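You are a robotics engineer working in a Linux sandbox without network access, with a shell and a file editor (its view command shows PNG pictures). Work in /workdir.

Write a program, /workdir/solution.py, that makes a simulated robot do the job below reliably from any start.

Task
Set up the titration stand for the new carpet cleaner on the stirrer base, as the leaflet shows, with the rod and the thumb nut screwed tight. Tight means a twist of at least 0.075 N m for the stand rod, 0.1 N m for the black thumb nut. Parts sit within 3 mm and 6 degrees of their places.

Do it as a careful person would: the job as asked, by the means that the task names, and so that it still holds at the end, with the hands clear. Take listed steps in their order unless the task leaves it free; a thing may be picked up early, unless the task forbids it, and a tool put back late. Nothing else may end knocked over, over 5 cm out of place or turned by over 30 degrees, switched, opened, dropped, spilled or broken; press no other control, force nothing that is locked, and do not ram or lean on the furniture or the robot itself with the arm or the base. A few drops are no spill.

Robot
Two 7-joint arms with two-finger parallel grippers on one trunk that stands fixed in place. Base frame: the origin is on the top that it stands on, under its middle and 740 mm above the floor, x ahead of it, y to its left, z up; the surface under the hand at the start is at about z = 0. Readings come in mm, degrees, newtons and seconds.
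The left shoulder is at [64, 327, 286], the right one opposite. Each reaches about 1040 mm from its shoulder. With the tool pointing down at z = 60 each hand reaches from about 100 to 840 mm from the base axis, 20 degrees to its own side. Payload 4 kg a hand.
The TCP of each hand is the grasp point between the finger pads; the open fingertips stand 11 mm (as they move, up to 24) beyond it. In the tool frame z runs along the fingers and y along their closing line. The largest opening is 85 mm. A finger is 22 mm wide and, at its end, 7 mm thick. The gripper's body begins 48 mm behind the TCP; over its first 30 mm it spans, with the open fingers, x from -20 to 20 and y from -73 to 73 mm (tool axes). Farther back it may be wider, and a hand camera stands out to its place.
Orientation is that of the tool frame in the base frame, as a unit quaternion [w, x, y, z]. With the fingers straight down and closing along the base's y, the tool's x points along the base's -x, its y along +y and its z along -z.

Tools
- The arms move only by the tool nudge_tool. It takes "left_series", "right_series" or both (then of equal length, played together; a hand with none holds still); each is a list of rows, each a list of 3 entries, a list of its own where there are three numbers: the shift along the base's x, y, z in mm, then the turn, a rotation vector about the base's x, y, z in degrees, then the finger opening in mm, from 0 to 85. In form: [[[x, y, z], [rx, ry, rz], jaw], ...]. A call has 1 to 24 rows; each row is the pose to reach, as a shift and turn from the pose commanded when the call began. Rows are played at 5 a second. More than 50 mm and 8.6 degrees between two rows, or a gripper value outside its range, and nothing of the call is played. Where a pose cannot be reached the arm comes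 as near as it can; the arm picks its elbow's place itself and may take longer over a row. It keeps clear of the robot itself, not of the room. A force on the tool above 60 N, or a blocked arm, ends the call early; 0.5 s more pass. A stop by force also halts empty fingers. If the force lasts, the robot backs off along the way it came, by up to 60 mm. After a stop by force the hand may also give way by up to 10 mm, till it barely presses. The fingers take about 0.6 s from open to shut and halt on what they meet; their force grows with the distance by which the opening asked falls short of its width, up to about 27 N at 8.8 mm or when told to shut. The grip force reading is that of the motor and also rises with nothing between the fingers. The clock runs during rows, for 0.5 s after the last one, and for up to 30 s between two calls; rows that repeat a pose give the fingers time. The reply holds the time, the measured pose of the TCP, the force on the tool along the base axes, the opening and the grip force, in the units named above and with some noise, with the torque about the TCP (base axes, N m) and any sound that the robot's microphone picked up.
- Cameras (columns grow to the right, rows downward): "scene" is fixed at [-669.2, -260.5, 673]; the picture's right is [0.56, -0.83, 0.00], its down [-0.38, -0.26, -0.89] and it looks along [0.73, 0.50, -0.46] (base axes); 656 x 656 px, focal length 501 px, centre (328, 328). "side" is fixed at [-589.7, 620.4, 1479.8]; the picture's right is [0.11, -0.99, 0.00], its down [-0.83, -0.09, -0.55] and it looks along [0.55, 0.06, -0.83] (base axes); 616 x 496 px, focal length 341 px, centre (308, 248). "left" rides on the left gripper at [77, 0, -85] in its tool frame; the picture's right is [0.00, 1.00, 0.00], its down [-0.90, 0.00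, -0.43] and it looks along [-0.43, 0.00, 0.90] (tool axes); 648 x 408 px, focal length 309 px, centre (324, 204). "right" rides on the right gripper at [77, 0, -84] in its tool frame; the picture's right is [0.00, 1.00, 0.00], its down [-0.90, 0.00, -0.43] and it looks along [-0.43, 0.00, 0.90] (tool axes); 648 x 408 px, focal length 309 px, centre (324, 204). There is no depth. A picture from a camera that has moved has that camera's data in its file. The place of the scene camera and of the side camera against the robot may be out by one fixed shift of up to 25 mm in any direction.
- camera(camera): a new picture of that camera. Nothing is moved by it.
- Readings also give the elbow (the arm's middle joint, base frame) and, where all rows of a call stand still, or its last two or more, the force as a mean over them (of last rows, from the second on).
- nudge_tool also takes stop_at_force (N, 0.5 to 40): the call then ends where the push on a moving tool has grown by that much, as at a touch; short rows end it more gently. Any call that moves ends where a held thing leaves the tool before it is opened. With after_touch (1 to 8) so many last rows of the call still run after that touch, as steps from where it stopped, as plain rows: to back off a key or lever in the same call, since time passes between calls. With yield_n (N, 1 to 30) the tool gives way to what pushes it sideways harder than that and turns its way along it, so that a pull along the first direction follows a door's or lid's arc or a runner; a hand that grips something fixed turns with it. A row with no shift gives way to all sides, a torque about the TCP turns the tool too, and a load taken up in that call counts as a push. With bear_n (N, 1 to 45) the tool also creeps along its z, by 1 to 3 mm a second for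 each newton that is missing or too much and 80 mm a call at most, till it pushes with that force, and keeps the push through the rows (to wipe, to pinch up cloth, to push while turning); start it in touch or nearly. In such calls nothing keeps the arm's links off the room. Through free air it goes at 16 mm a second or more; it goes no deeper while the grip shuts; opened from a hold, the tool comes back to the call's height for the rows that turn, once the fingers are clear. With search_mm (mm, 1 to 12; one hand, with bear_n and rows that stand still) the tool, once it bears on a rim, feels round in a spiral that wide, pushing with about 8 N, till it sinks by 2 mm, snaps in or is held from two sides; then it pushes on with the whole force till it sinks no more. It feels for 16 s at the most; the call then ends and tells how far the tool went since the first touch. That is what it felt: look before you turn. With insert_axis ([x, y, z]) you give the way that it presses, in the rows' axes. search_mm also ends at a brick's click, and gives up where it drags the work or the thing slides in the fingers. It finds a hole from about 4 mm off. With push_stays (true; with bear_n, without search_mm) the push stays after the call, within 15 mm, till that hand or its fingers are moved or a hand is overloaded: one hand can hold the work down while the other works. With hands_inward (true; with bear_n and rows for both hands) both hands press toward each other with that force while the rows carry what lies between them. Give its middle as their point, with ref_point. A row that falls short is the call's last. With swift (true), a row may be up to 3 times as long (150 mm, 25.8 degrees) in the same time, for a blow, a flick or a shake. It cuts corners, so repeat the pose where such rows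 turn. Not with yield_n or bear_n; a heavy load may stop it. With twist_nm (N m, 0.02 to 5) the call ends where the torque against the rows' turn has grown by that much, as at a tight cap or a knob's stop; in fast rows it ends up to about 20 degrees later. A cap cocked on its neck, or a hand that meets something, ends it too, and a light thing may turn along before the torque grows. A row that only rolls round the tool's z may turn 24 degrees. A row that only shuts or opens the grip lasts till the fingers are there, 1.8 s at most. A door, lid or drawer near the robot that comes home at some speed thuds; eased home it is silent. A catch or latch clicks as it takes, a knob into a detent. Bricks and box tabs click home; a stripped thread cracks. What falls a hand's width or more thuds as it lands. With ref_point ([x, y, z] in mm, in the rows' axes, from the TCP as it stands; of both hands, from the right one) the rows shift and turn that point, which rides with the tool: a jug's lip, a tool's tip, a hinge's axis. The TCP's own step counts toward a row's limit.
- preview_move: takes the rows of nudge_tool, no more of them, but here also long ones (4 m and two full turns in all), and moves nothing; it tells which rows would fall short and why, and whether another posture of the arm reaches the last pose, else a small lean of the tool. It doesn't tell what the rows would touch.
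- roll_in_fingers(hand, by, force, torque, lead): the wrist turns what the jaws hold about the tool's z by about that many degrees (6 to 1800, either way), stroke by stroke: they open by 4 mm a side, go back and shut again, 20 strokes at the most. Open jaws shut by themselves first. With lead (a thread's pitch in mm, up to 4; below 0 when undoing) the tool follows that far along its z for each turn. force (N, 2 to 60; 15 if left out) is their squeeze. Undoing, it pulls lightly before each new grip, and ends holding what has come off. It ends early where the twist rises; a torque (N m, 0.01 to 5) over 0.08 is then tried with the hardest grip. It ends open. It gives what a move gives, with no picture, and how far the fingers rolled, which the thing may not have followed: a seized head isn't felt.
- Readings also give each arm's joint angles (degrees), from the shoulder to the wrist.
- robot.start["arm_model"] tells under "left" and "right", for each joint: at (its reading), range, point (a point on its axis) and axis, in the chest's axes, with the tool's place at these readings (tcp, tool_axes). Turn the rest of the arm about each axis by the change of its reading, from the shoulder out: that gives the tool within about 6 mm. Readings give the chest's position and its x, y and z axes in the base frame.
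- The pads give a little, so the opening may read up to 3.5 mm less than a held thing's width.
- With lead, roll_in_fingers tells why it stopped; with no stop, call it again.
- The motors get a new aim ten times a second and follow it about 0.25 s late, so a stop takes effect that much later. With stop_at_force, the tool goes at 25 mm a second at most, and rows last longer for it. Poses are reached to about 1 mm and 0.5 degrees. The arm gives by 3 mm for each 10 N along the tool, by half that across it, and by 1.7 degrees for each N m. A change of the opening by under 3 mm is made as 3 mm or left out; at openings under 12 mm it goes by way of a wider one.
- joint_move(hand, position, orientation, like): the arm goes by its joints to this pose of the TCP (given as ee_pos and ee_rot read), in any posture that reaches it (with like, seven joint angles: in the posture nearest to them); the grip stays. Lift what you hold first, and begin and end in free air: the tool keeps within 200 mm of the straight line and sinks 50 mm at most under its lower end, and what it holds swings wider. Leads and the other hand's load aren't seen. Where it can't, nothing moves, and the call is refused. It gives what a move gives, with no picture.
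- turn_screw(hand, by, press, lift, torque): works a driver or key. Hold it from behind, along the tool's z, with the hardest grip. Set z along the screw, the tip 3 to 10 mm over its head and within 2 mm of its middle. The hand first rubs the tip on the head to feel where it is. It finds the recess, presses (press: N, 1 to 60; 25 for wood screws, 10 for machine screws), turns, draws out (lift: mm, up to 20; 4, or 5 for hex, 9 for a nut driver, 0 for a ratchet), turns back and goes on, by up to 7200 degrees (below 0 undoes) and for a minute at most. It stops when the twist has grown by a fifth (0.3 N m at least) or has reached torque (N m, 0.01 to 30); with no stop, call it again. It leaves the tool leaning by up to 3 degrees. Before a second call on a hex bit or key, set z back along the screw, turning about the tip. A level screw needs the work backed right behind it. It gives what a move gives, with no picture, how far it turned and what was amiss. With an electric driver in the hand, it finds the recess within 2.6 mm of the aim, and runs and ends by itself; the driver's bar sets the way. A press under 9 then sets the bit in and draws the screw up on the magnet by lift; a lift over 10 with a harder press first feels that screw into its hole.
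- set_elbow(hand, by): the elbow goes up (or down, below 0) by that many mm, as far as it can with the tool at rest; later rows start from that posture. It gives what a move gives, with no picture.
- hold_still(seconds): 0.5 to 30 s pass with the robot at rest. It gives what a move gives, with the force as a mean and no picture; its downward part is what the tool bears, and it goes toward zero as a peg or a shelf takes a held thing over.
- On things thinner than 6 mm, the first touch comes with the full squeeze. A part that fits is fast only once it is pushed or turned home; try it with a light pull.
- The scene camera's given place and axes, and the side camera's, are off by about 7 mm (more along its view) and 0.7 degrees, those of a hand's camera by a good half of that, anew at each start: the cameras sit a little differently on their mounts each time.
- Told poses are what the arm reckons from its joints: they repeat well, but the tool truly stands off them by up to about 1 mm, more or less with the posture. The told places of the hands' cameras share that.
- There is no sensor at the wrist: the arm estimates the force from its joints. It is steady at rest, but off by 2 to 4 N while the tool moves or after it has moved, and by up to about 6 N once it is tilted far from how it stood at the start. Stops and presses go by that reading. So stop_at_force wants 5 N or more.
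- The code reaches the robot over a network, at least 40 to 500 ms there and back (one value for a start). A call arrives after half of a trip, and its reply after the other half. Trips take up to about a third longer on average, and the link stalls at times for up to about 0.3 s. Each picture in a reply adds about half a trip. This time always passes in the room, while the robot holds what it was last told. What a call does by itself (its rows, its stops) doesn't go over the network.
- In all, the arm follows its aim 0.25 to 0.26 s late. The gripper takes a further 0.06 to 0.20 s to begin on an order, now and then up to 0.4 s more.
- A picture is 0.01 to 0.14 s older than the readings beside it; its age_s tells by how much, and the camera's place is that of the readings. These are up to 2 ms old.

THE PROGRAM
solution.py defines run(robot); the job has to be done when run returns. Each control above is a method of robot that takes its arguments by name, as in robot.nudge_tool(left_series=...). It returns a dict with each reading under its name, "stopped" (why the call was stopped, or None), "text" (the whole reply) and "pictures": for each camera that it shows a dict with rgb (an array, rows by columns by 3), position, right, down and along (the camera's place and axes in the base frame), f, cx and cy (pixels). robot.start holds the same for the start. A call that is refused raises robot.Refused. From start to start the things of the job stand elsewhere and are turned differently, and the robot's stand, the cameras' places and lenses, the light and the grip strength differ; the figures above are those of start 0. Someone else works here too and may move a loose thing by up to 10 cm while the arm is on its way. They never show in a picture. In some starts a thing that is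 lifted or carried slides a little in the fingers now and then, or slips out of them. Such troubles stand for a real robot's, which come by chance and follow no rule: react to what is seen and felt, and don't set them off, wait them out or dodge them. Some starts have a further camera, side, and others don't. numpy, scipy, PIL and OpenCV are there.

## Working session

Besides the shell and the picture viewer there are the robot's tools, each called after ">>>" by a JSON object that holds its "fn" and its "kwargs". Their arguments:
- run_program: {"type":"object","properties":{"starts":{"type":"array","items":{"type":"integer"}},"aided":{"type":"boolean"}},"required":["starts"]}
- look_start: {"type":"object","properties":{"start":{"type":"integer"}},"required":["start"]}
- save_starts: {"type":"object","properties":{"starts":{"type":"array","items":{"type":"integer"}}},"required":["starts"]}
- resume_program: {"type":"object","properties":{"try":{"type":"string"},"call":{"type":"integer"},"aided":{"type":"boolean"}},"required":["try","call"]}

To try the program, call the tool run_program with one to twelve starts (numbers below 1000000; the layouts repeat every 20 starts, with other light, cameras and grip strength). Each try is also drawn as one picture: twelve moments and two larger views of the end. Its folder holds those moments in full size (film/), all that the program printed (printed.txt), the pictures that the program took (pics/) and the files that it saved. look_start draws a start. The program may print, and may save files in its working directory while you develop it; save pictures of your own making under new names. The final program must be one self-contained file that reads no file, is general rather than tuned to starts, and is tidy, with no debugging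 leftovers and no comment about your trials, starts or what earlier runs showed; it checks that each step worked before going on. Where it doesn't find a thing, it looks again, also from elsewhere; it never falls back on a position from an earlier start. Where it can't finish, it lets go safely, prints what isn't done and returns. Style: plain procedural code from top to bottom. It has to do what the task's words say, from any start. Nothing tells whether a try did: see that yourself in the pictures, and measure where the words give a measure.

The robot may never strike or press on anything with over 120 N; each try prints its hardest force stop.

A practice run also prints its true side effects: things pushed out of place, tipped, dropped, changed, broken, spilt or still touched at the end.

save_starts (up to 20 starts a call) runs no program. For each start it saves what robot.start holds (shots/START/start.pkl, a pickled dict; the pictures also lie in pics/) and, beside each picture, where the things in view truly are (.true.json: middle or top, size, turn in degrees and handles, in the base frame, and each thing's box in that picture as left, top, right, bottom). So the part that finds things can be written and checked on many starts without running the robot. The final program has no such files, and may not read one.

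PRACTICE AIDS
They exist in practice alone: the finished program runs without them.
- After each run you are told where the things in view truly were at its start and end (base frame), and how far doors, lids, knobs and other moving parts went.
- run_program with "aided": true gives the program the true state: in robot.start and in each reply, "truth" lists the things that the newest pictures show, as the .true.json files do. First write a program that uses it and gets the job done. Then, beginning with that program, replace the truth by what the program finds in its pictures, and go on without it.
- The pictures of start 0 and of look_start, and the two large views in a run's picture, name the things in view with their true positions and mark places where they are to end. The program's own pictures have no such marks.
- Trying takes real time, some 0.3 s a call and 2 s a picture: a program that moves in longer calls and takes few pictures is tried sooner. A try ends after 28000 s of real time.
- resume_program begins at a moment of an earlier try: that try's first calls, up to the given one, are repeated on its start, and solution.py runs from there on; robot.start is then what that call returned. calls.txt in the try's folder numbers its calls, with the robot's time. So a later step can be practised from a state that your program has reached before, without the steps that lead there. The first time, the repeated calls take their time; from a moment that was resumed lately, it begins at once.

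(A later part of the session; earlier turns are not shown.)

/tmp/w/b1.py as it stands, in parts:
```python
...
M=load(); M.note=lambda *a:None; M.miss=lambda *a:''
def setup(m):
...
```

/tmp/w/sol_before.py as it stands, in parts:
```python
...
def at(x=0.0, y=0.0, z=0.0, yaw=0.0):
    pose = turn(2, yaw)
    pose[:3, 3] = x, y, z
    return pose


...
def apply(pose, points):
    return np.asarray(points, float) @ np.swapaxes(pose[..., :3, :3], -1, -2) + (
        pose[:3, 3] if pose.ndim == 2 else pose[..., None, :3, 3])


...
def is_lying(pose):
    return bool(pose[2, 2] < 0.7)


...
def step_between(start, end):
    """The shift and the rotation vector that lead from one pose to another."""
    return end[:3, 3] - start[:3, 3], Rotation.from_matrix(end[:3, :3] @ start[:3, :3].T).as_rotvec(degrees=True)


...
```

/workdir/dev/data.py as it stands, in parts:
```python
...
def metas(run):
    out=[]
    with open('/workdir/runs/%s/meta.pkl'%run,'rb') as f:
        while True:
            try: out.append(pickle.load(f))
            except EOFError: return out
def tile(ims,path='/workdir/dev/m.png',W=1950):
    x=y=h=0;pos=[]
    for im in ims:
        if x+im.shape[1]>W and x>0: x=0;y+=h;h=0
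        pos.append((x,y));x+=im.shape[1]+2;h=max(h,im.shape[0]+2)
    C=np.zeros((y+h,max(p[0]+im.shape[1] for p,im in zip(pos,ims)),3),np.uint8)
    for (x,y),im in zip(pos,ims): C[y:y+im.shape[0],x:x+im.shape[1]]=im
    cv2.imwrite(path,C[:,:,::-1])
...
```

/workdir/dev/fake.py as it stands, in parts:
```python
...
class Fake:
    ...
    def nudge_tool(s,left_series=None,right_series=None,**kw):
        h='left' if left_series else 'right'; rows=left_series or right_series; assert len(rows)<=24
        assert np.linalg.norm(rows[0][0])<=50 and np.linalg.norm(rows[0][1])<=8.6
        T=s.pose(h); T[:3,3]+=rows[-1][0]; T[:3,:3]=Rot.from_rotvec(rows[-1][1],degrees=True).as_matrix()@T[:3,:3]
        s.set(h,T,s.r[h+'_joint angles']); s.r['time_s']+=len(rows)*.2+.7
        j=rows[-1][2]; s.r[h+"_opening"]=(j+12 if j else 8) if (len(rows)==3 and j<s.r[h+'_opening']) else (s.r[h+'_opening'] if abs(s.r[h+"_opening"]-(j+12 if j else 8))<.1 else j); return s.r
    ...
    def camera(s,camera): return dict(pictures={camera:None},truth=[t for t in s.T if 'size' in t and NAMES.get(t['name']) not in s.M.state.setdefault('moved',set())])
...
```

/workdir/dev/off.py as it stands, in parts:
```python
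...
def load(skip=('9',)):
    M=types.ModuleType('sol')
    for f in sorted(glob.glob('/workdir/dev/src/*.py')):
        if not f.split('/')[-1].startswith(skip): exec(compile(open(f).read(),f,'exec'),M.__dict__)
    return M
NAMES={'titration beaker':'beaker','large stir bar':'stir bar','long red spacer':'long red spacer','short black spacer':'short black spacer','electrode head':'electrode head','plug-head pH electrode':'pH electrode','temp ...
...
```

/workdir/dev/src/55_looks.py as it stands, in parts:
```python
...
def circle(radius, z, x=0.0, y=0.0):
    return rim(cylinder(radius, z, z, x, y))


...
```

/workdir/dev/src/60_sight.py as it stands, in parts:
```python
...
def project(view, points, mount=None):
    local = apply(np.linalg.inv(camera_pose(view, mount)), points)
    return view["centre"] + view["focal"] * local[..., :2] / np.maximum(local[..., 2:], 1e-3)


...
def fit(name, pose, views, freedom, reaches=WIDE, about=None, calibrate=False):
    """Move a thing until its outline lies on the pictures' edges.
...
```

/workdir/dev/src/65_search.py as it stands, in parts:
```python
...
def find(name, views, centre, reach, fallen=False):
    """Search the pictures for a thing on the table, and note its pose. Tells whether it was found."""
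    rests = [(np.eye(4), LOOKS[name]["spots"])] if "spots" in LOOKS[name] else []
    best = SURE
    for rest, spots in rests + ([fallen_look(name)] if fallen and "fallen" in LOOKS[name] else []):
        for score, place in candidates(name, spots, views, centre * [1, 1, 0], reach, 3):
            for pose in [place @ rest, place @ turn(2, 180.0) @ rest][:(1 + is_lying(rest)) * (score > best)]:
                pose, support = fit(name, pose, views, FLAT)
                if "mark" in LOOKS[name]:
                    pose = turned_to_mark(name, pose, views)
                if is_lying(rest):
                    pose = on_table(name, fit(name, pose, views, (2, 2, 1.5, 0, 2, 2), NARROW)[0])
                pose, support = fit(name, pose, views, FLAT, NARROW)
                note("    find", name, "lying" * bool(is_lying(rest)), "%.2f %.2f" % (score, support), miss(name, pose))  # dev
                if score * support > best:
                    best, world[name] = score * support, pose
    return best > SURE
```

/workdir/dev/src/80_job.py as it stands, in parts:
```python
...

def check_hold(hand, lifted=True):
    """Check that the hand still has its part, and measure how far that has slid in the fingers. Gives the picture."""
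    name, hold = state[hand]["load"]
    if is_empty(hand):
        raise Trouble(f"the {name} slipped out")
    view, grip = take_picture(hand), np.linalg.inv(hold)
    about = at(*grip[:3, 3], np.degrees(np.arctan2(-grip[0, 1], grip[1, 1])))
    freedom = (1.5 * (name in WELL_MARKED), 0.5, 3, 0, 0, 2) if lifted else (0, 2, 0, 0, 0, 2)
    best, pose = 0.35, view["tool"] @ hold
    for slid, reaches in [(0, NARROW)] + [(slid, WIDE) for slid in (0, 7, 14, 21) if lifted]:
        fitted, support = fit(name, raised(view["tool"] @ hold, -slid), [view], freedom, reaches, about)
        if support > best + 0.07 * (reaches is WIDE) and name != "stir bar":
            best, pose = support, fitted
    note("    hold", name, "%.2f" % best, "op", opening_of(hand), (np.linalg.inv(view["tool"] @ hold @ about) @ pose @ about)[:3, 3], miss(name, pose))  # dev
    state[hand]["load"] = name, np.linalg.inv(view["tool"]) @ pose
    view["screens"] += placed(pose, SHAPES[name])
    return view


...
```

```bash
cd /workdir; cat > solution.py <<'EOF'
def run(robot):
    for h in ("right",):
        r = robot.camera(camera=h)
        print({k: r[k] for k in r if k.startswith(h)})
        for t in r.get("truth") or []:
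            if t["name"] in ("stand rod", "titration stirrer base"):
                print(t)
EOF
cat > /tmp/w/sl.py <<'EOF'
import glob,re,sys
import numpy as np
for d in sorted(glob.glob('/workdir/runs/0[23]*/log.txt')):
    for l in open(d):
        m=re.match(r'\s*([\d.]+)\s+hold (.*?) ([\d.]+|nan) op ([\d.]+) \[(.*?)\] err \[(.*?)\] yaw (\S+) tilt (\S+)',l)
        if m:
            s=np.array(m[5].split(),float); e=np.array(m[6].split(),float); tilt=float(m[8])
            if tilt<45 and (abs(s[2])>2.5 or abs(e[2])>2.5 or tilt>=2 or np.hypot(*e[:2])>3): print(d.split('/')[3],l.strip()[:140])
EOF
python3 /tmp/w/sl.py | grep -v "stir bar" | awk '$1>="027"' | tail -90
```

```text
027_start0 460.4     hold long red spacer 0.76 op 23.6 [ 0.   0.3 -7.5] err [-1.1  0.5 -0.5] yaw -67 tilt 1
027_start0 475.0     hold long red spacer 0.50 op 23.6 [ 0.  -0.1  5.2] err [-1.5  0.1  4.3] yaw -68 tilt 0
027_start3 460.2     hold long red spacer 0.66 op 21.9 [ 0.  -1.5  2.8] err [ 1.  -0.1  0.9] yaw -143 tilt 0
028_start25 481.1     hold long red spacer 0.75 op 24.1 [ 0.   0.  -2.3] err [-0.9 -1.1 -3.4] yaw -72 tilt 0
028_start26 478.4     hold long red spacer 0.58 op 23.9 [-0.  -0.1 -5.5] err [ 0.7  0.2 -0.1] yaw 90 tilt 1
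028_start28 526.1     hold long red spacer 0.64 op 23.8 [0.  0.2 2.8] err [-0.3  0.6  1.3] yaw -7 tilt 1
028_start29 474.3     hold long red spacer 0.48 op 23.1 [-0.  -0.5  3. ] err [ 0.3 -1.5  2.8] yaw 42 tilt 0
028_start30 524.0     hold long red spacer 0.64 op 23.5 [ 0.  -0.6 -2. ] err [-1.7 -0.9 -3.2] yaw -26 tilt 0
028_start30 1058.3     hold pH electrode 0.43 op 17.2 [ 0.  -0.6 -6.7] err [-1.4 -0.4 -6.9] yaw 0 tilt 0
029_start26 599.0     hold long red spacer 0.49 op 23.9 [ 0.  -0.   3.7] err [-0.3 -1.7  3.4] yaw 90 tilt 0
029_start26 665.6     hold beaker 0.35 op 59.3 [-0. -0. -0.] err [ 1.6 -1.   9.1] yaw -1 tilt 5
029_start26 677.5     hold beaker 0.35 op 59.3 [-0. -0.  0.] err [ 2.1 -0.5  8.5] yaw -1 tilt 5
029_start26 997.7     hold beaker 0.35 op 59.3 [-0.  0.  0.] err [0.6 0.5 6.9] yaw -0 tilt 4
029_start26 1009.9     hold beaker 0.35 op 59.3 [-0. -0. -0.] err [0.2 0.4 6.6] yaw 0 tilt 4
031_start38 702.5     hold temperature probe 0.65 op 13.2 [ 0.  -0.4 -0.2] err [2.1 0.4 3. ] yaw 0 tilt 0
031_start38 719.8     hold temperature probe 0.82 op 13.2 [-0.  -0.2 -0. ] err [1.5 0.6 2.7] yaw -1 tilt 0
031_start38 723.2     hold temperature probe 0.79 op 13.2 [-0.   0.2  0.3] err [1.6 0.5 2.9] yaw -1 tilt 0
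031_start38 739.5     hold temperature probe 0.78 op 13.2 [-0.   0.1  0.3] err [1.8 0.2 3.1] yaw -1 tilt 0
031_start38 743.1     hold temperature probe 0.69 op 13.2 [-0.  -0.2  0.4] err [2.5 0.5 3.2] yaw -1 tilt 0
031_start38 760.6     hold temperature probe 0.80 op 13.2 [ 0.   0.1 -1.2] err [1.2 0.9 2.8] yaw -1 tilt 0
031_start38 1776.2     hold green vial 0.63 op 24.8 [0.  0.5 0. ] err [ 0.5 -0.7  0. ] yaw 14 tilt 2
031_start38 1779.5     hold green vial 0.62 op 24.8 [-0.  -0.2  0.1] err [-0.8 -1.1 -0.2] yaw 14 tilt 2
031_start38 1782.9     hold green vial 0.57 op 24.8 [ 0.   0.2 -0.4] err [-0.5 -1.  -0.5] yaw 15 tilt 2
031_start40 539.7     hold long red spacer 0.51 op 24.1 [ 0.  -1.2  3.1] err [-1.3 -0.6  2.9] yaw -64 tilt 0
031_start45 484.0     hold long red spacer 0.59 op 24.0 [-0.   0.2 -3.5] err [-1.3 -0.5 -3.7] yaw -73 tilt 0
031_start46 458.5     hold long red spacer 0.56 op 23.9 [0.  0.1 2.8] err [ 1.5 -0.6  4.6] yaw 90 tilt 1
031_start46 520.2     hold beaker 0.39 op 59.1 [-0.  -0.   2.6] err [-0.3 -1.7  2.8] yaw 1 tilt 0
031_start51 560.4     hold beaker 0.35 op 59.2 [-0.  0.  0.] err [ 0.  -1.   3.1] yaw -1 tilt 4
031_start51 661.3     hold electrode head 0.42 op 58.0 [ -0.    1.  -10.9] err [ -2.9  -1.2 -11.2] yaw 0 tilt 0
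031_start51 674.7     hold electrode head 0.41 op 58.0 [ 0.  -0.3  0.7] err [ -2.7  -0.3 -10.7] yaw 0 tilt 0
031_start56 515.2     hold beaker 0.35 op 59.2 [-0.  -0.4  0.1] err [-2.  -0.3  2.1] yaw 2 tilt 3
032_start26 765.9     hold beaker 0.35 op 59.3 [-0.  0.  0.] err [-0.8 -0.7  1.2] yaw 0 tilt 3
032_start26 1143.9     hold pH electrode 0.53 op 17.1 [-0.   0.5 -6. ] err [-1.9 -1.9 -1.2] yaw -3 tilt 0
032_start26 1903.8     hold funnel 0.78 op 35.0 [-0.   0.3 -0.3] err [-0.6  0.3  0.8] yaw -0 tilt 2
032_start28 1925.8     hold funnel 0.65 op 34.6 [0.  0.3 3.1] err [ 0.1 -1.   1. ] yaw 0 tilt 0
032_start50 1100.5     hold pH electrode 0.68 op 17.2 [-0.  -0.2  0.2] err [0.4 1.  0.4] yaw 141 tilt 2
032_start50 1646.8     hold burette 0.49 op 11.5 [0.  0.3 0.4] err [-1.3  1.2  0.3] yaw -3 tilt 2
032_start52 1607.5     hold yellow vial 0.50 op 25.2 [-0.   0.1  1.9] err [-1.7 -1.7  3.9] yaw 1 tilt 3
037_start60 749.4     hold temperature probe 0.79 op 13.6 [-0.  -0.4  3.4] err [1.2 0.2 2.4] yaw -0 tilt 0
037_start60 1760.7     hold yellow vial 0.78 op 24.4 [-0.  -0.6 -2.7] err [-0.1  0.2 -0.3] yaw 3 tilt 0
037_start70 551.8     hold beaker 0.35 op 58.9 [-0.  0.  0.] err [-3.   2.7 18. ] yaw -1 tilt 9
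037_start70 560.5     hold beaker 0.35 op 58.9 [ 0. -0.  0.] err [-2.6  3.  18.4] yaw -1 tilt 9
037_start70 925.4     hold beaker 0.35 op 59.6 [-0.  0.  0.] err [ 0.4 -0.2 12. ] yaw -1 tilt 2
037_start70 941.0     hold beaker 0.35 op 59.6 [0. 0. 0.] err [-0.2 -0.6 12. ] yaw -1 tilt 2
037_start70 951.6     hold beaker 0.35 op 59.1 [0. 0. 0.] err [-2.2  1.  12.2] yaw -1 tilt 6
037_start70 1261.3     hold beaker 0.35 op 59.1 [0. 0. 0.] err [-0.1  3.7 -0.6] yaw -0 tilt 3
037_start70 1409.1     hold electrode head 0.67 op 58.0 [-0.3 -0.4 -1.7] err [-0.8  1.3  2.3] yaw 0 tilt 2
037_start70 1420.0     hold electrode head 0.67 op 58.0 [-0.4 -0.1  0.2] err [-0.3  0.6  2.8] yaw 0 tilt 2
037_start70 1583.1     hold pH electrode 0.40 op 17.2 [ 0.  -1.  -1.3] err [-0.1  1.7  3.5] yaw -4 tilt 0
037_start70 1599.2     hold pH electrode 0.42 op 17.2 [ 0.  -0.4  0. ] err [-0.6  2.2  4. ] yaw -4 tilt 0
037_start70 1601.8     hold pH electrode 0.37 op 17.2 [0.  0.4 0. ] err [-0.1  1.4  3.9] yaw -4 tilt 0
037_start70 1604.2     hold pH electrode 0.38 op 17.2 [0.  0.1 0. ] err [-0.5  1.6  3.8] yaw -4 tilt 0
```

>>> {"fn": "resume_program", "kwargs": {"try": "036_start60", "call": 146, "aided": true}}

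```text
start 60: the program ran to its end; ended at 323 s after 1 calls; force stops 0; side effects: ti rod is still touched; picture: runs/038_start60/film.png
truly, at the start (base frame, mm): titration beaker middle [290.0, 344.0, 41.0], turned 122.0 degrees; large stir bar middle [371.0, 148.0, 4.0], turned 110.0 degrees; long red spacer middle [371.0, 445.0, 41.0], turned 64.0 degrees; short black spacer middle [314.0, 195.0, 25.0], turned 165.0 degrees; electrode head middle [516.0, 259.0, 10.0], turned -11.0 degrees; temperature probe middle [7.0, -212.0, 78.0], turned -135.0 degrees; short burette middle [116.0, -109.0, 140.0], turned -135.0 degrees; burette arm middle [420.0, 77.0, 6.0], turned -88.0 degrees; burette funnel middle [78.0, -141.0, 98.0], turned -135.0 degrees; green cleaner vial middle [601.0, 325.0, 33.0], turned 134.0 degrees; yellow cleaner vial middle [572.0, 178.0, 33.0], turned -90.0 degrees; stand rod middle [149.0, -71.0, 98.0], turned -135.0 degrees; black thumb nut middle [44.0, -81.0, 10.0], turned 110.0 degrees; leaflet middle [576.0, -6.0, 133.0], turned -135.0 degrees; titration stirrer base middle [222.0, 68.0, 75.0], turned -135.0 degrees; light switch rocker middle [838.0, 82.0, 453.0], turned to 7.0 degrees (shut -7.0, open 7.0)
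truly, at the end (base frame, mm): titration beaker middle [290.0, 344.0, 41.0], turned 122.0 degrees; large stir bar middle [371.0, 148.0, 4.0], turned 110.0 degrees; long red spacer middle [371.0, 445.0, 41.0], turned 64.0 degrees; electrode head middle [516.0, 259.0, 10.0], turned -11.0 degrees; temperature probe middle [7.0, -212.0, 78.0], turned -135.0 degrees; short burette middle [116.0, -109.0, 140.0], turned -135.0 degrees; burette arm middle [420.0, 77.0, 6.0], turned -88.0 degrees; burette funnel middle [78.0, -141.0, 98.0], turned -135.0 degrees; green cleaner vial middle [601.0, 325.0, 33.0], turned 134.0 degrees; yellow cleaner vial middle [572.0, 178.0, 33.0], turned -90.0 degrees; stand rod middle [276.0, 14.0, 225.0], turned -157.0 degrees; black thumb nut middle [44.0, -81.0, 10.0], turned 110.0 degrees; titration stirrer base middle [222.0, 68.0, 75.0], turned -135.0 degrees; leaflet middle [576.0, -6.0, 133.0], turned -135.0 degrees
truly, parts that move: light switch rocker turns from -7 (shut) to 7 (open) degrees: 7 at the start, 7 to 7 on the way, 7 at the end
{}
{'name': 'stand rod', 'centre': [276.0, 14.0, 225.0], 'size': [12.0, 12.0, 183.0], 'yaw': -157.0, 'tilt': 1, 'foot_top_z': [133.0, 316.0]}
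{'name': 'titration stirrer base', 'centre': [222.0, 68.0, 75.0], 'size': [160.0, 203.0, 150.0], 'yaw': -135.0, 'tilt': 0, 'foot_top_z': [0.0, 151.0]}
```

```bash
cd /workdir; cat > solution.py <<'EOF'
def show(robot, r):
    print(r["time_s"], r["right_ee_pos"], r["right_ee_rot"], r["right_ft_force"], r["right_ft_torque"], r["right_opening"], r["stopped"])
    for cam in ("right", "scene"):
        for t in robot.camera(camera=cam).get("truth") or []:
            if t["name"] in ("stand rod",):
                print("   ", t)
def run(robot):
    show(robot, robot.start)
    for i in range(7):
        r = robot.nudge_tool(right_series=[[[0, 0, -1.5], [0, 0, 0], 0.0], [[0, 0, -3], [0, 0, 0], 0.0]], stop_at_force=7)
        show(robot, r)
EOF
```

```text
(no output)
```

>>> {"fn": "resume_program", "kwargs": {"try": "036_start60", "call": 166, "aided": true}}

```text
start 60: the program ran to its end; ended at 368 s after 23 calls; force stops 0; side effects: ti rod is still touched; picture: runs/039_start60/film.png
truly, at the start (base frame, mm): titration beaker middle [290.0, 344.0, 41.0], turned 122.0 degrees; large stir bar middle [371.0, 148.0, 4.0], turned 110.0 degrees; long red spacer middle [371.0, 445.0, 41.0], turned 64.0 degrees; short black spacer middle [314.0, 195.0, 25.0], turned 165.0 degrees; electrode head middle [516.0, 259.0, 10.0], turned -11.0 degrees; temperature probe middle [7.0, -212.0, 78.0], turned -135.0 degrees; short burette middle [116.0, -109.0, 140.0], turned -135.0 degrees; burette arm middle [420.0, 77.0, 6.0], turned -88.0 degrees; burette funnel middle [78.0, -141.0, 98.0], turned -135.0 degrees; green cleaner vial middle [601.0, 325.0, 33.0], turned 134.0 degrees; yellow cleaner vial middle [572.0, 178.0, 33.0], turned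 -90.0 degrees; stand rod middle [149.0, -71.0, 98.0], turned -135.0 degrees; black thumb nut middle [44.0, -81.0, 10.0], turned 110.0 degrees; leaflet middle [576.0, -6.0, 133.0], turned -135.0 degrees; titration stirrer base middle [222.0, 68.0, 75.0], turned -135.0 degrees; light switch rocker middle [838.0, 82.0, 453.0], turned to 7.0 degrees (shut -7.0, open 7.0)
truly, at the end (base frame, mm): titration beaker middle [290.0, 344.0, 41.0], turned 122.0 degrees; large stir bar middle [371.0, 148.0, 4.0], turned 110.0 degrees; long red spacer middle [371.0, 445.0, 41.0], turned 64.0 degrees; short black spacer middle [314.0, 195.0, 25.0], turned 165.0 degrees; electrode head middle [516.0, 259.0, 10.0], turned -11.0 degrees; temperature probe middle [7.0, -212.0, 78.0], turned -135.0 degrees; short burette middle [116.0, -109.0, 140.0], turned -135.0 degrees; burette arm middle [420.0, 77.0, 6.0], turned -88.0 degrees; burette funnel middle [78.0, -141.0, 98.0], turned -135.0 degrees; green cleaner vial middle [601.0, 325.0, 33.0], turned 134.0 degrees; yellow cleaner vial middle [572.0, 178.0, 33.0], turned -90.0 degrees; stand rod middle [274.0, 11.0, 137.0], turned -156.0 degrees; black thumb nut middle [44.0, -81.0, 10.0], turned 110.0 degrees; titration stirrer base middle [222.0, 68.0, 75.0], turned -135.0 degrees; leaflet middle [576.0, -6.0, 133.0], turned -135.0 degrees
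truly, parts that move: light switch rocker turns from -7 (shut) to 7 (open) degrees: 7 at the start, 7 to 7 on the way, 7 at the end
'tilt': 4, 'foot_top_z': [60.0, 244.0]}
    {'name': 'stand rod', 'centre': [275.0, 11.0, 152.0], 'size': [12.0, 12.0, 183.0], 'yaw': -156.0, 'tilt': 4, 'foot_top_z': [60.0, 244.0]}
357.8 [275.0, 12.9, 207.7] [0.003, 0.867, 0.498, 0.003] [1.0, -0.2, 1.1] [0.08, 0.16, 0.04] 11.6 None
    {'name': 'stand rod', 'centre': [275.0, 11.0, 149.0], 'size': [12.0, 12.0, 183.0], 'yaw': -156.0, 'tilt': 4, 'foot_top_z': [57.0, 240.0]}
    {'name': 'stand rod', 'centre': [275.0, 11.0, 149.0], 'size': [12.0, 12.0, 183.0], 'yaw': -156.0, 'tilt': 4, 'foot_top_z': [57.0, 240.0]}
359.6 [274.8, 12.8, 203.9] [0.003, 0.867, 0.498, 0.003] [1.0, -0.4, 0.9] [0.19, 0.15, 0.01] 11.6 None
    {'name': 'stand rod', 'centre': [275.0, 11.0, 145.0], 'size': [12.0, 12.0, 183.0], 'yaw': -156.0, 'tilt': 4, 'foot_top_z': [53.0, 237.0]}
    {'name': 'stand rod', 'centre': [275.0, 11.0, 145.0], 'size': [12.0, 12.0, 183.0], 'yaw': -156.0, 'tilt': 4, 'foot_top_z': [54.0, 237.0]}
361.4 [274.7, 12.7, 201.5] [0.003, 0.867, 0.498, 0.003] [1.0, -0.1, 0.7] [0.16, 0.12, 0.06] 11.6 None
    {'name': 'stand rod', 'centre': [275.0, 11.0, 143.0], 'size': [12.0, 12.0, 183.0], 'yaw': -156.0, 'tilt': 4, 'foot_top_z': [51.0, 235.0]}
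    {'name': 'stand rod', 'centre': [275.0, 11.0, 143.0], 'size': [12.0, 12.0, 183.0], 'yaw': -156.0, 'tilt': 4, 'foot_top_z': [51.0, 235.0]}
363.2 [274.6, 12.6, 197.7] [0.003, 0.867, 0.498, 0.003] [0.2, -0.7, 1.3] [0.15, 0.02, -0.01] 11.6 None
    {'name': 'stand rod', 'centre': [275.0, 11.0, 139.0], 'size': [12.0, 12.0, 183.0], 'yaw': -156.0, 'tilt': 4, 'foot_top_z': [47.0, 231.0]}
    {'name': 'stand rod', 'centre': [275.0, 11.0, 139.0], 'size': [12.0, 12.0, 183.0], 'yaw': -156.0, 'tilt': 4, 'foot_top_z': [47.0, 231.0]}
365.0 [274.8, 13.0, 195.9] [0.003, 0.867, 0.498, 0.003] [0.0, -1.0, 0.7] [0.22, 0.09, -0.01] 11.6 None
    {'name': 'stand rod', 'centre': [275.0, 11.0, 137.0], 'size': [12.0, 12.0, 183.0], 'yaw': -156.0, 'tilt': 4, 'foot_top_z': [45.0, 229.0]}
    {'name': 'stand rod', 'centre': [275.0, 11.0, 137.0], 'size': [12.0, 12.0, 183.0], 'yaw': -156.0, 'tilt': 4, 'foot_top_z': [45.0, 229.0]}
366.8 [274.5, 13.2, 195.6] [0.004, 0.867, 0.498, 0.004] [0.5, -1.0, 5.8] [-0.03, 0.03, 0.1] 11.6 None
    {'name': 'stand rod', 'centre': [274.0, 11.0, 137.0], 'size': [12.0, 12.0, 183.0], 'yaw': -156.0, 'tilt': 4, 'foot_top_z': [45.0, 229.0]}
    {'name': 'stand rod', 'centre': [274.0, 11.0, 137.0], 'size': [12.0, 12.0, 183.0], 'yaw': -156.0, 'tilt': 4, 'foot_top_z': [45.0, 229.0]}
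```

```bash
cd /tmp/w; cat > hd.py <<'EOF'
from b1 import *
import os,pickle
# dataset of hold pictures
out=[]
for d in sorted(glob.glob('/workdir/runs/0*/meta.pkl')):
    run=d.split('/')[3]
    if run<'028': continue
    for i,m in enumerate(metas(run)):
        if m['tag'].startswith('check_hold') and m['load'] and m['truth']:
            m['run']=run; m['i']=i; out.append(m)
print(len(out)); 
import collections
print(collections.Counter((m['load'][0]) for m in out)); print(collections.Counter((m['caller']) for m in out))
for n in M.PARTS: pickle.dump([m for m in out if m['load'][0]==n],open('/tmp/w/hold_%s.pkl'%n.replace(' ','_'),'wb'))
EOF
time python3 hd.py; nproc; free -g | head -2; for p in rod nut; do grep -h -A12 "plan .*$p" /workdir/runs/03[127]*/log.txt | grep " down" | awk '{printf "%s ",$3}'; echo; done; cat /workdir/dev/data.py
```

```text
1787
Counter({'temperature probe': 217, 'burette': 150, 'long red spacer': 130, 'green vial': 130, 'beaker': 125, 'electrode head': 125, 'yellow vial': 123, 'stand rod': 122, 'pH electrode': 122, 'stir bar': 114, 'short black spacer': 113, 'burette arm': 113, 'thumb nut': 108, 'funnel': 95})
Counter({'pick': 1151, 'put': 496, 'lower': 45, 'look_into_beaker': 41, 'straighten_head': 31, 'centre_bar': 23})
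2
               total        used        free      shared  buff/cache   available
Mem:               3           0           1           0           2           3
7.9 75.7 75.8 75.9 75.7 75.8 0.2 7.0 76.1 76.1 76.2 76.4 76.4 -0.1 6.1 0.7 0.2 5.7 1.6 0.9 5.7 1.3 1.7 0.8 7.1 75.3 1.6 -0.9 6.9 0.7 1.8 4.9 64.9 65.8 65.6 65.4 65.8 -0.4 5.4 -0.1 0.2 6.6 75.7 76.0 76.0 76.1 75.8 76.9 76.7 76.7 76.7 76.8 0.8 6.9 0.4 -1.3 5.6 0.3 0.7 6.1 0.2 -0.1 6.5 76.4 76.2 76.2 75.9 0.4 1.5 6.4 -0.2 0.3 6.5 75.1 75.8 75.9 75.8 75.8 0.2 6.3 0.1 0.4 7.0 75.2 0.2 0.8 7.7 0.3 0.6 6.2 74.2 74.4 74.3 74.4 74.4 4.0 
6.9 19.0 18.6 5.8 19.4 18.7 5.5 18.6 5.6 18.8 5.4 8.0 20.3 20.6 7.2 5.8 7.0 7.4 21.7 7.9 5.7 5.6 7.6 7.0 7.0 6.3 8.0 20.5 21.0 20.3 21.0 
import pickle,glob,numpy as np,cv2
RUNS=['017_start%d'%i for i in range(10)]+['021_start%d'%i for i in (10,11,12,13,14,15,16,17,18,19,21,23)]
def metas(run):
    out=[]
    with open('/workdir/runs/%s/meta.pkl'%run,'rb') as f:
        while True:
            try: out.append(pickle.load(f))
            except EOFError: return out
def tile(ims,path='/workdir/dev/m.png',W=1950):
    x=y=h=0;pos=[]
    for im in ims:
        if x+im.shape[1]>W and x>0: x=0;y+=h;h=0
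        pos.append((x,y));x+=im.shape[1]+2;h=max(h,im.shape[0]+2)
    C=np.zeros((y+h,max(p[0]+im.shape[1] for p,im in zip(pos,ims)),3),np.uint8)
    for (x,y),im in zip(pos,ims): C[y:y+im.shape[0],x:x+im.shape[1]]=im
    cv2.imwrite(path,C[:,:,::-1])
def lab(im,t):
    im=np.ascontiguousarray(im); cv2.putText(im,t,(3,12),cv2.FONT_HERSHEY_SIMPLEX,.42,(255,255,0),1,cv2.LINE_AA); return im
real	0m6.110s
user	0m1.915s
sys	0m3.866s
```

```bash
cd /tmp/w; cat > hf.py <<'EOF'
from b1 import *
import pickle,sys
np.set_printoptions(precision=1,suppress=True,linewidth=200)
name=sys.argv[1]
ds=pickle.load(open('/tmp/w/hold_%s.pkl'%name.replace(' ','_'),'rb'))
TN={v:k for k,v in NAMES.items()}
res=[]
for m in ds:
    if m['caller'] not in ('put','lower'): continue
    v=setup(m); hold=m['load'][1]; grip=np.linalg.inv(hold)
    about=M.at(*grip[:3,3],np.degrees(np.arctan2(-grip[0,1],grip[1,1])))
    p0=v['tool']@hold
    if M.is_lying(p0): continue
    t=[t for t in m['truth'] if t['name']==TN[name]]
    a,sa=M.fit(name,p0,[v],(0,0.5,3,0,0,2),M.NARROW,about)
    b,sb=M.fit(name,p0,[v],(0,0.5,3,float(sys.argv[3]),float(sys.argv[2]),2),M.WIDE,about)
    d=np.linalg.inv(p0@about)@b@about
    rv=M.step_between(np.eye(4),d)[1]
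    print(m['run'],'%6.0f'%m['t'],m['caller'],'%.2f %.2f'%(sa,sb),d[:3,3],rv,'true tilt',t[0]['tilt'] if t else None, 'z err %.1f %.1f'%(a[2,3]-t[0]['foot_top_z'][0],b[2,3]-t[0]['foot_top_z'][0]) if t else '')
    res.append(rv)
print(np.mean(res,0),np.std(res,0)*10)
EOF
python3 hf.py "stand rod" 1.5 0
```

```text
028_start22    258 put 0.85 0.82 [0.  0.3 1.1] [-0.   0.1  0. ] true tilt 0 z err -0.2 1.2
028_start24    202 put 0.61 0.60 [-0.  -0.1  1. ] [ 0.  -0.1  0. ] true tilt 0 z err 0.5 0.9
028_start25    207 put 0.82 0.85 [ 0.   1.3 -0.1] [-0.  -0.8 -0. ] true tilt 0 z err -1.4 -1.0
028_start26    222 put 0.63 0.77 [-0.  -0.2 -2. ] [ 0.   0.8 -0. ] true tilt 0 z err 0.4 -2.0
028_start27    207 put 0.88 0.87 [-0.  -0.7 -0.4] [ 0.  -0.1 -0. ] true tilt 0 z err -0.4 -0.6
028_start28    239 put 0.75 0.78 [0.  0.3 0.4] [ 0.  -0.4  0. ] true tilt 0 z err 0.0 0.2
028_start29    212 put 0.80 0.80 [-0.  -0.3 -0.2] [ 0. -0. -0.] true tilt 0 z err -0.4 -0.4
028_start30    260 put 0.84 0.84 [-0.   0.1 -0. ] [-0.  -0.2 -0. ] true tilt 0 z err 0.9 0.9
028_start32    235 put 0.79 0.80 [-0.  -0.3  0.8] [-0.  -2.6  0. ] true tilt 0 z err 0.5 1.1
028_start33    244 put 0.84 0.83 [ 0.   0.2 -0. ] [ 0.  -1.1  0. ] true tilt 0 z err 0.5 0.7
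028_start34    243 put 0.81 0.81 [-0.  -1.5  0.3] [ 0.  -0.2  0. ] true tilt 0 z err 1.0 1.1
028_start39    242 put 0.74 0.75 [-0.   1.   0.4] [ 0.   0.1 -0. ] true tilt 0 z err 0.4 0.4
029_start26    338 put 0.74 0.77 [ 0.  -0.7 -0.7] [-0.  -0.4 -0. ] true tilt 0 z err 1.0 0.0
029_start32    238 put 0.73 0.77 [ 0.  -0.6  0.3] [ 0.  -0.7  0. ] true tilt 0 z err -0.6 -0.3
029_start36    332 put 0.79 0.82 [-0.   0.6  0.3] [-0.   0.7  0. ] true tilt 0 z err 1.7 1.4
029_start36    347 lower 0.86 0.89 [-0.   0.1 -2.2] [ 0.   0.1 -0. ] true tilt 1 z err 0.9 -1.1
029_start39    371 put 0.88 0.88 [0.  0.2 0.1] [-0.  -0.2  0. ] true tilt 0 z err -0.2 -0.1
031_start37    209 put 0.56 0.60 [-0.   0.3  0.8] [ 0.  -0.4  0. ] true tilt 0 z err 1.4 1.5
031_start38    233 put 0.85 0.81 [-0.   0.7  1.2] [-0.  -1.3 -0. ] true tilt 0 z err 0.7 1.1
031_start40    247 put 0.72 0.72 [-0.  -0.5 -0.6] [0. 0. 0.] true tilt 0 z err -0.3 -0.3
031_start42    233 put 0.86 0.86 [ 0.   0.4 -0.1] [-0.  -0.3 -0. ] true tilt 0 z err -0.4 -0.3
031_start45    211 put 0.66 0.72 [-0.   0.8  2.3] [ 0. -2.  0.] true tilt 0 z err -0.0 3.0
031_start46    207 put 0.85 0.85 [ 0.  -1.3  1.2] [-0.  0. -0.] true tilt 0 z err 1.2 1.2
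031_start47    223 put 0.88 0.89 [0.  1.4 1.1] [0. 0. 0.] true tilt 0 z err 1.2 1.2
031_start51    233 put 0.69 0.71 [ 0.  -0.  -1.4] [-0.  -0.1  0. ] true tilt 0 z err -1.6 -1.6
031_start56    203 put 0.91 0.90 [ 0.  -0.2 -1.3] [ 0.  -0.2 -0. ] true tilt 0 z err -0.6 -0.6
031_start59    220 put 0.79 0.81 [-0.   1.1  0.2] [ 0.  -0.2  0. ] true tilt 0 z err 0.0 0.0
032_start26    345 put 0.75 0.75 [-0.   0.4  0.6] [ 0.  -0.2  0. ] true tilt 0 z err 0.5 0.6
032_start28    352 put 0.76 0.76 [ 0.   0.7 -0.9] [ 0.   0.1 -0. ] true tilt 0 z err -0.7 -0.8
032_start35    220 put 0.66 0.64 [-0.  -0.1  0.2] [-0.   0.1  0. ] true tilt 0 z err -0.2 -0.3
032_start49    241 put 0.80 0.82 [0.  0.4 0.5] [-0. -0. -0.] true tilt 0 z err 0.4 0.4
032_start50    231 put 0.84 0.84 [-0.   0.2 -0.2] [-0.  -0.1  0. ] true tilt 0 z err -0.1 -0.1
032_start52    202 put 0.62 0.71 [-0.  -0.8  1.5] [-0.  -0.4 -0. ] true tilt 0 z err 0.3 1.4
037_start60    225 put 0.65 0.63 [-0.   0.   0.6] [-0.  -0.1 -0. ] true tilt 1 z err -0.4 0.7
037_start64    211 put 0.79 0.79 [0.  0.4 0.7] [0. 0. 0.] true tilt 0 z err 0.5 0.5
037_start68    212 put 0.62 0.60 [ 0.  -0.1  0.4] [-0.  -2.1 -0. ] true tilt 0 z err 1.4 1.3
037_start70    235 put 0.82 0.82 [ 0.   0.5 -0.2] [0. 0. 0.] true tilt 0 z err 0.0 -0.0
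[-0.  -0.3  0. ] [0.  6.8 0. ]
```

```bash
cd /tmp/w; cat > hv.py <<'EOF'
from b1 import *
import pickle,sys
ds=pickle.load(open('/tmp/w/hold_stand_rod.pkl','rb')); ims=[]
for m in ds:
    if m['caller'] not in ('put','lower'): continue
    v=setup(m); p0=v['tool']@m['load'][1]
    c=M.project(v,M.apply(p0,[0,0,0])); x,y=int(c[0]),int(c[1])
    im=cv2.resize(m['pic']['rgb'][y-35:y+35,x-22:x+22],None,fx=4,fy=4,interpolation=cv2.INTER_CUBIC)
    for q in M.project(v,M.apply(p0,M.circle(6,0)))[::9]: cv2.circle(im,(int((q[0]-x+22.5)*4),int((q[1]-y+35.5)*4)),1,(255,0,0),-1)
    ims.append(lab(im,m['run'][1:3]+'_'+m['run'][9:]))
tile(ims)
EOF
python3 hv.py
```

```text
(no output)
```

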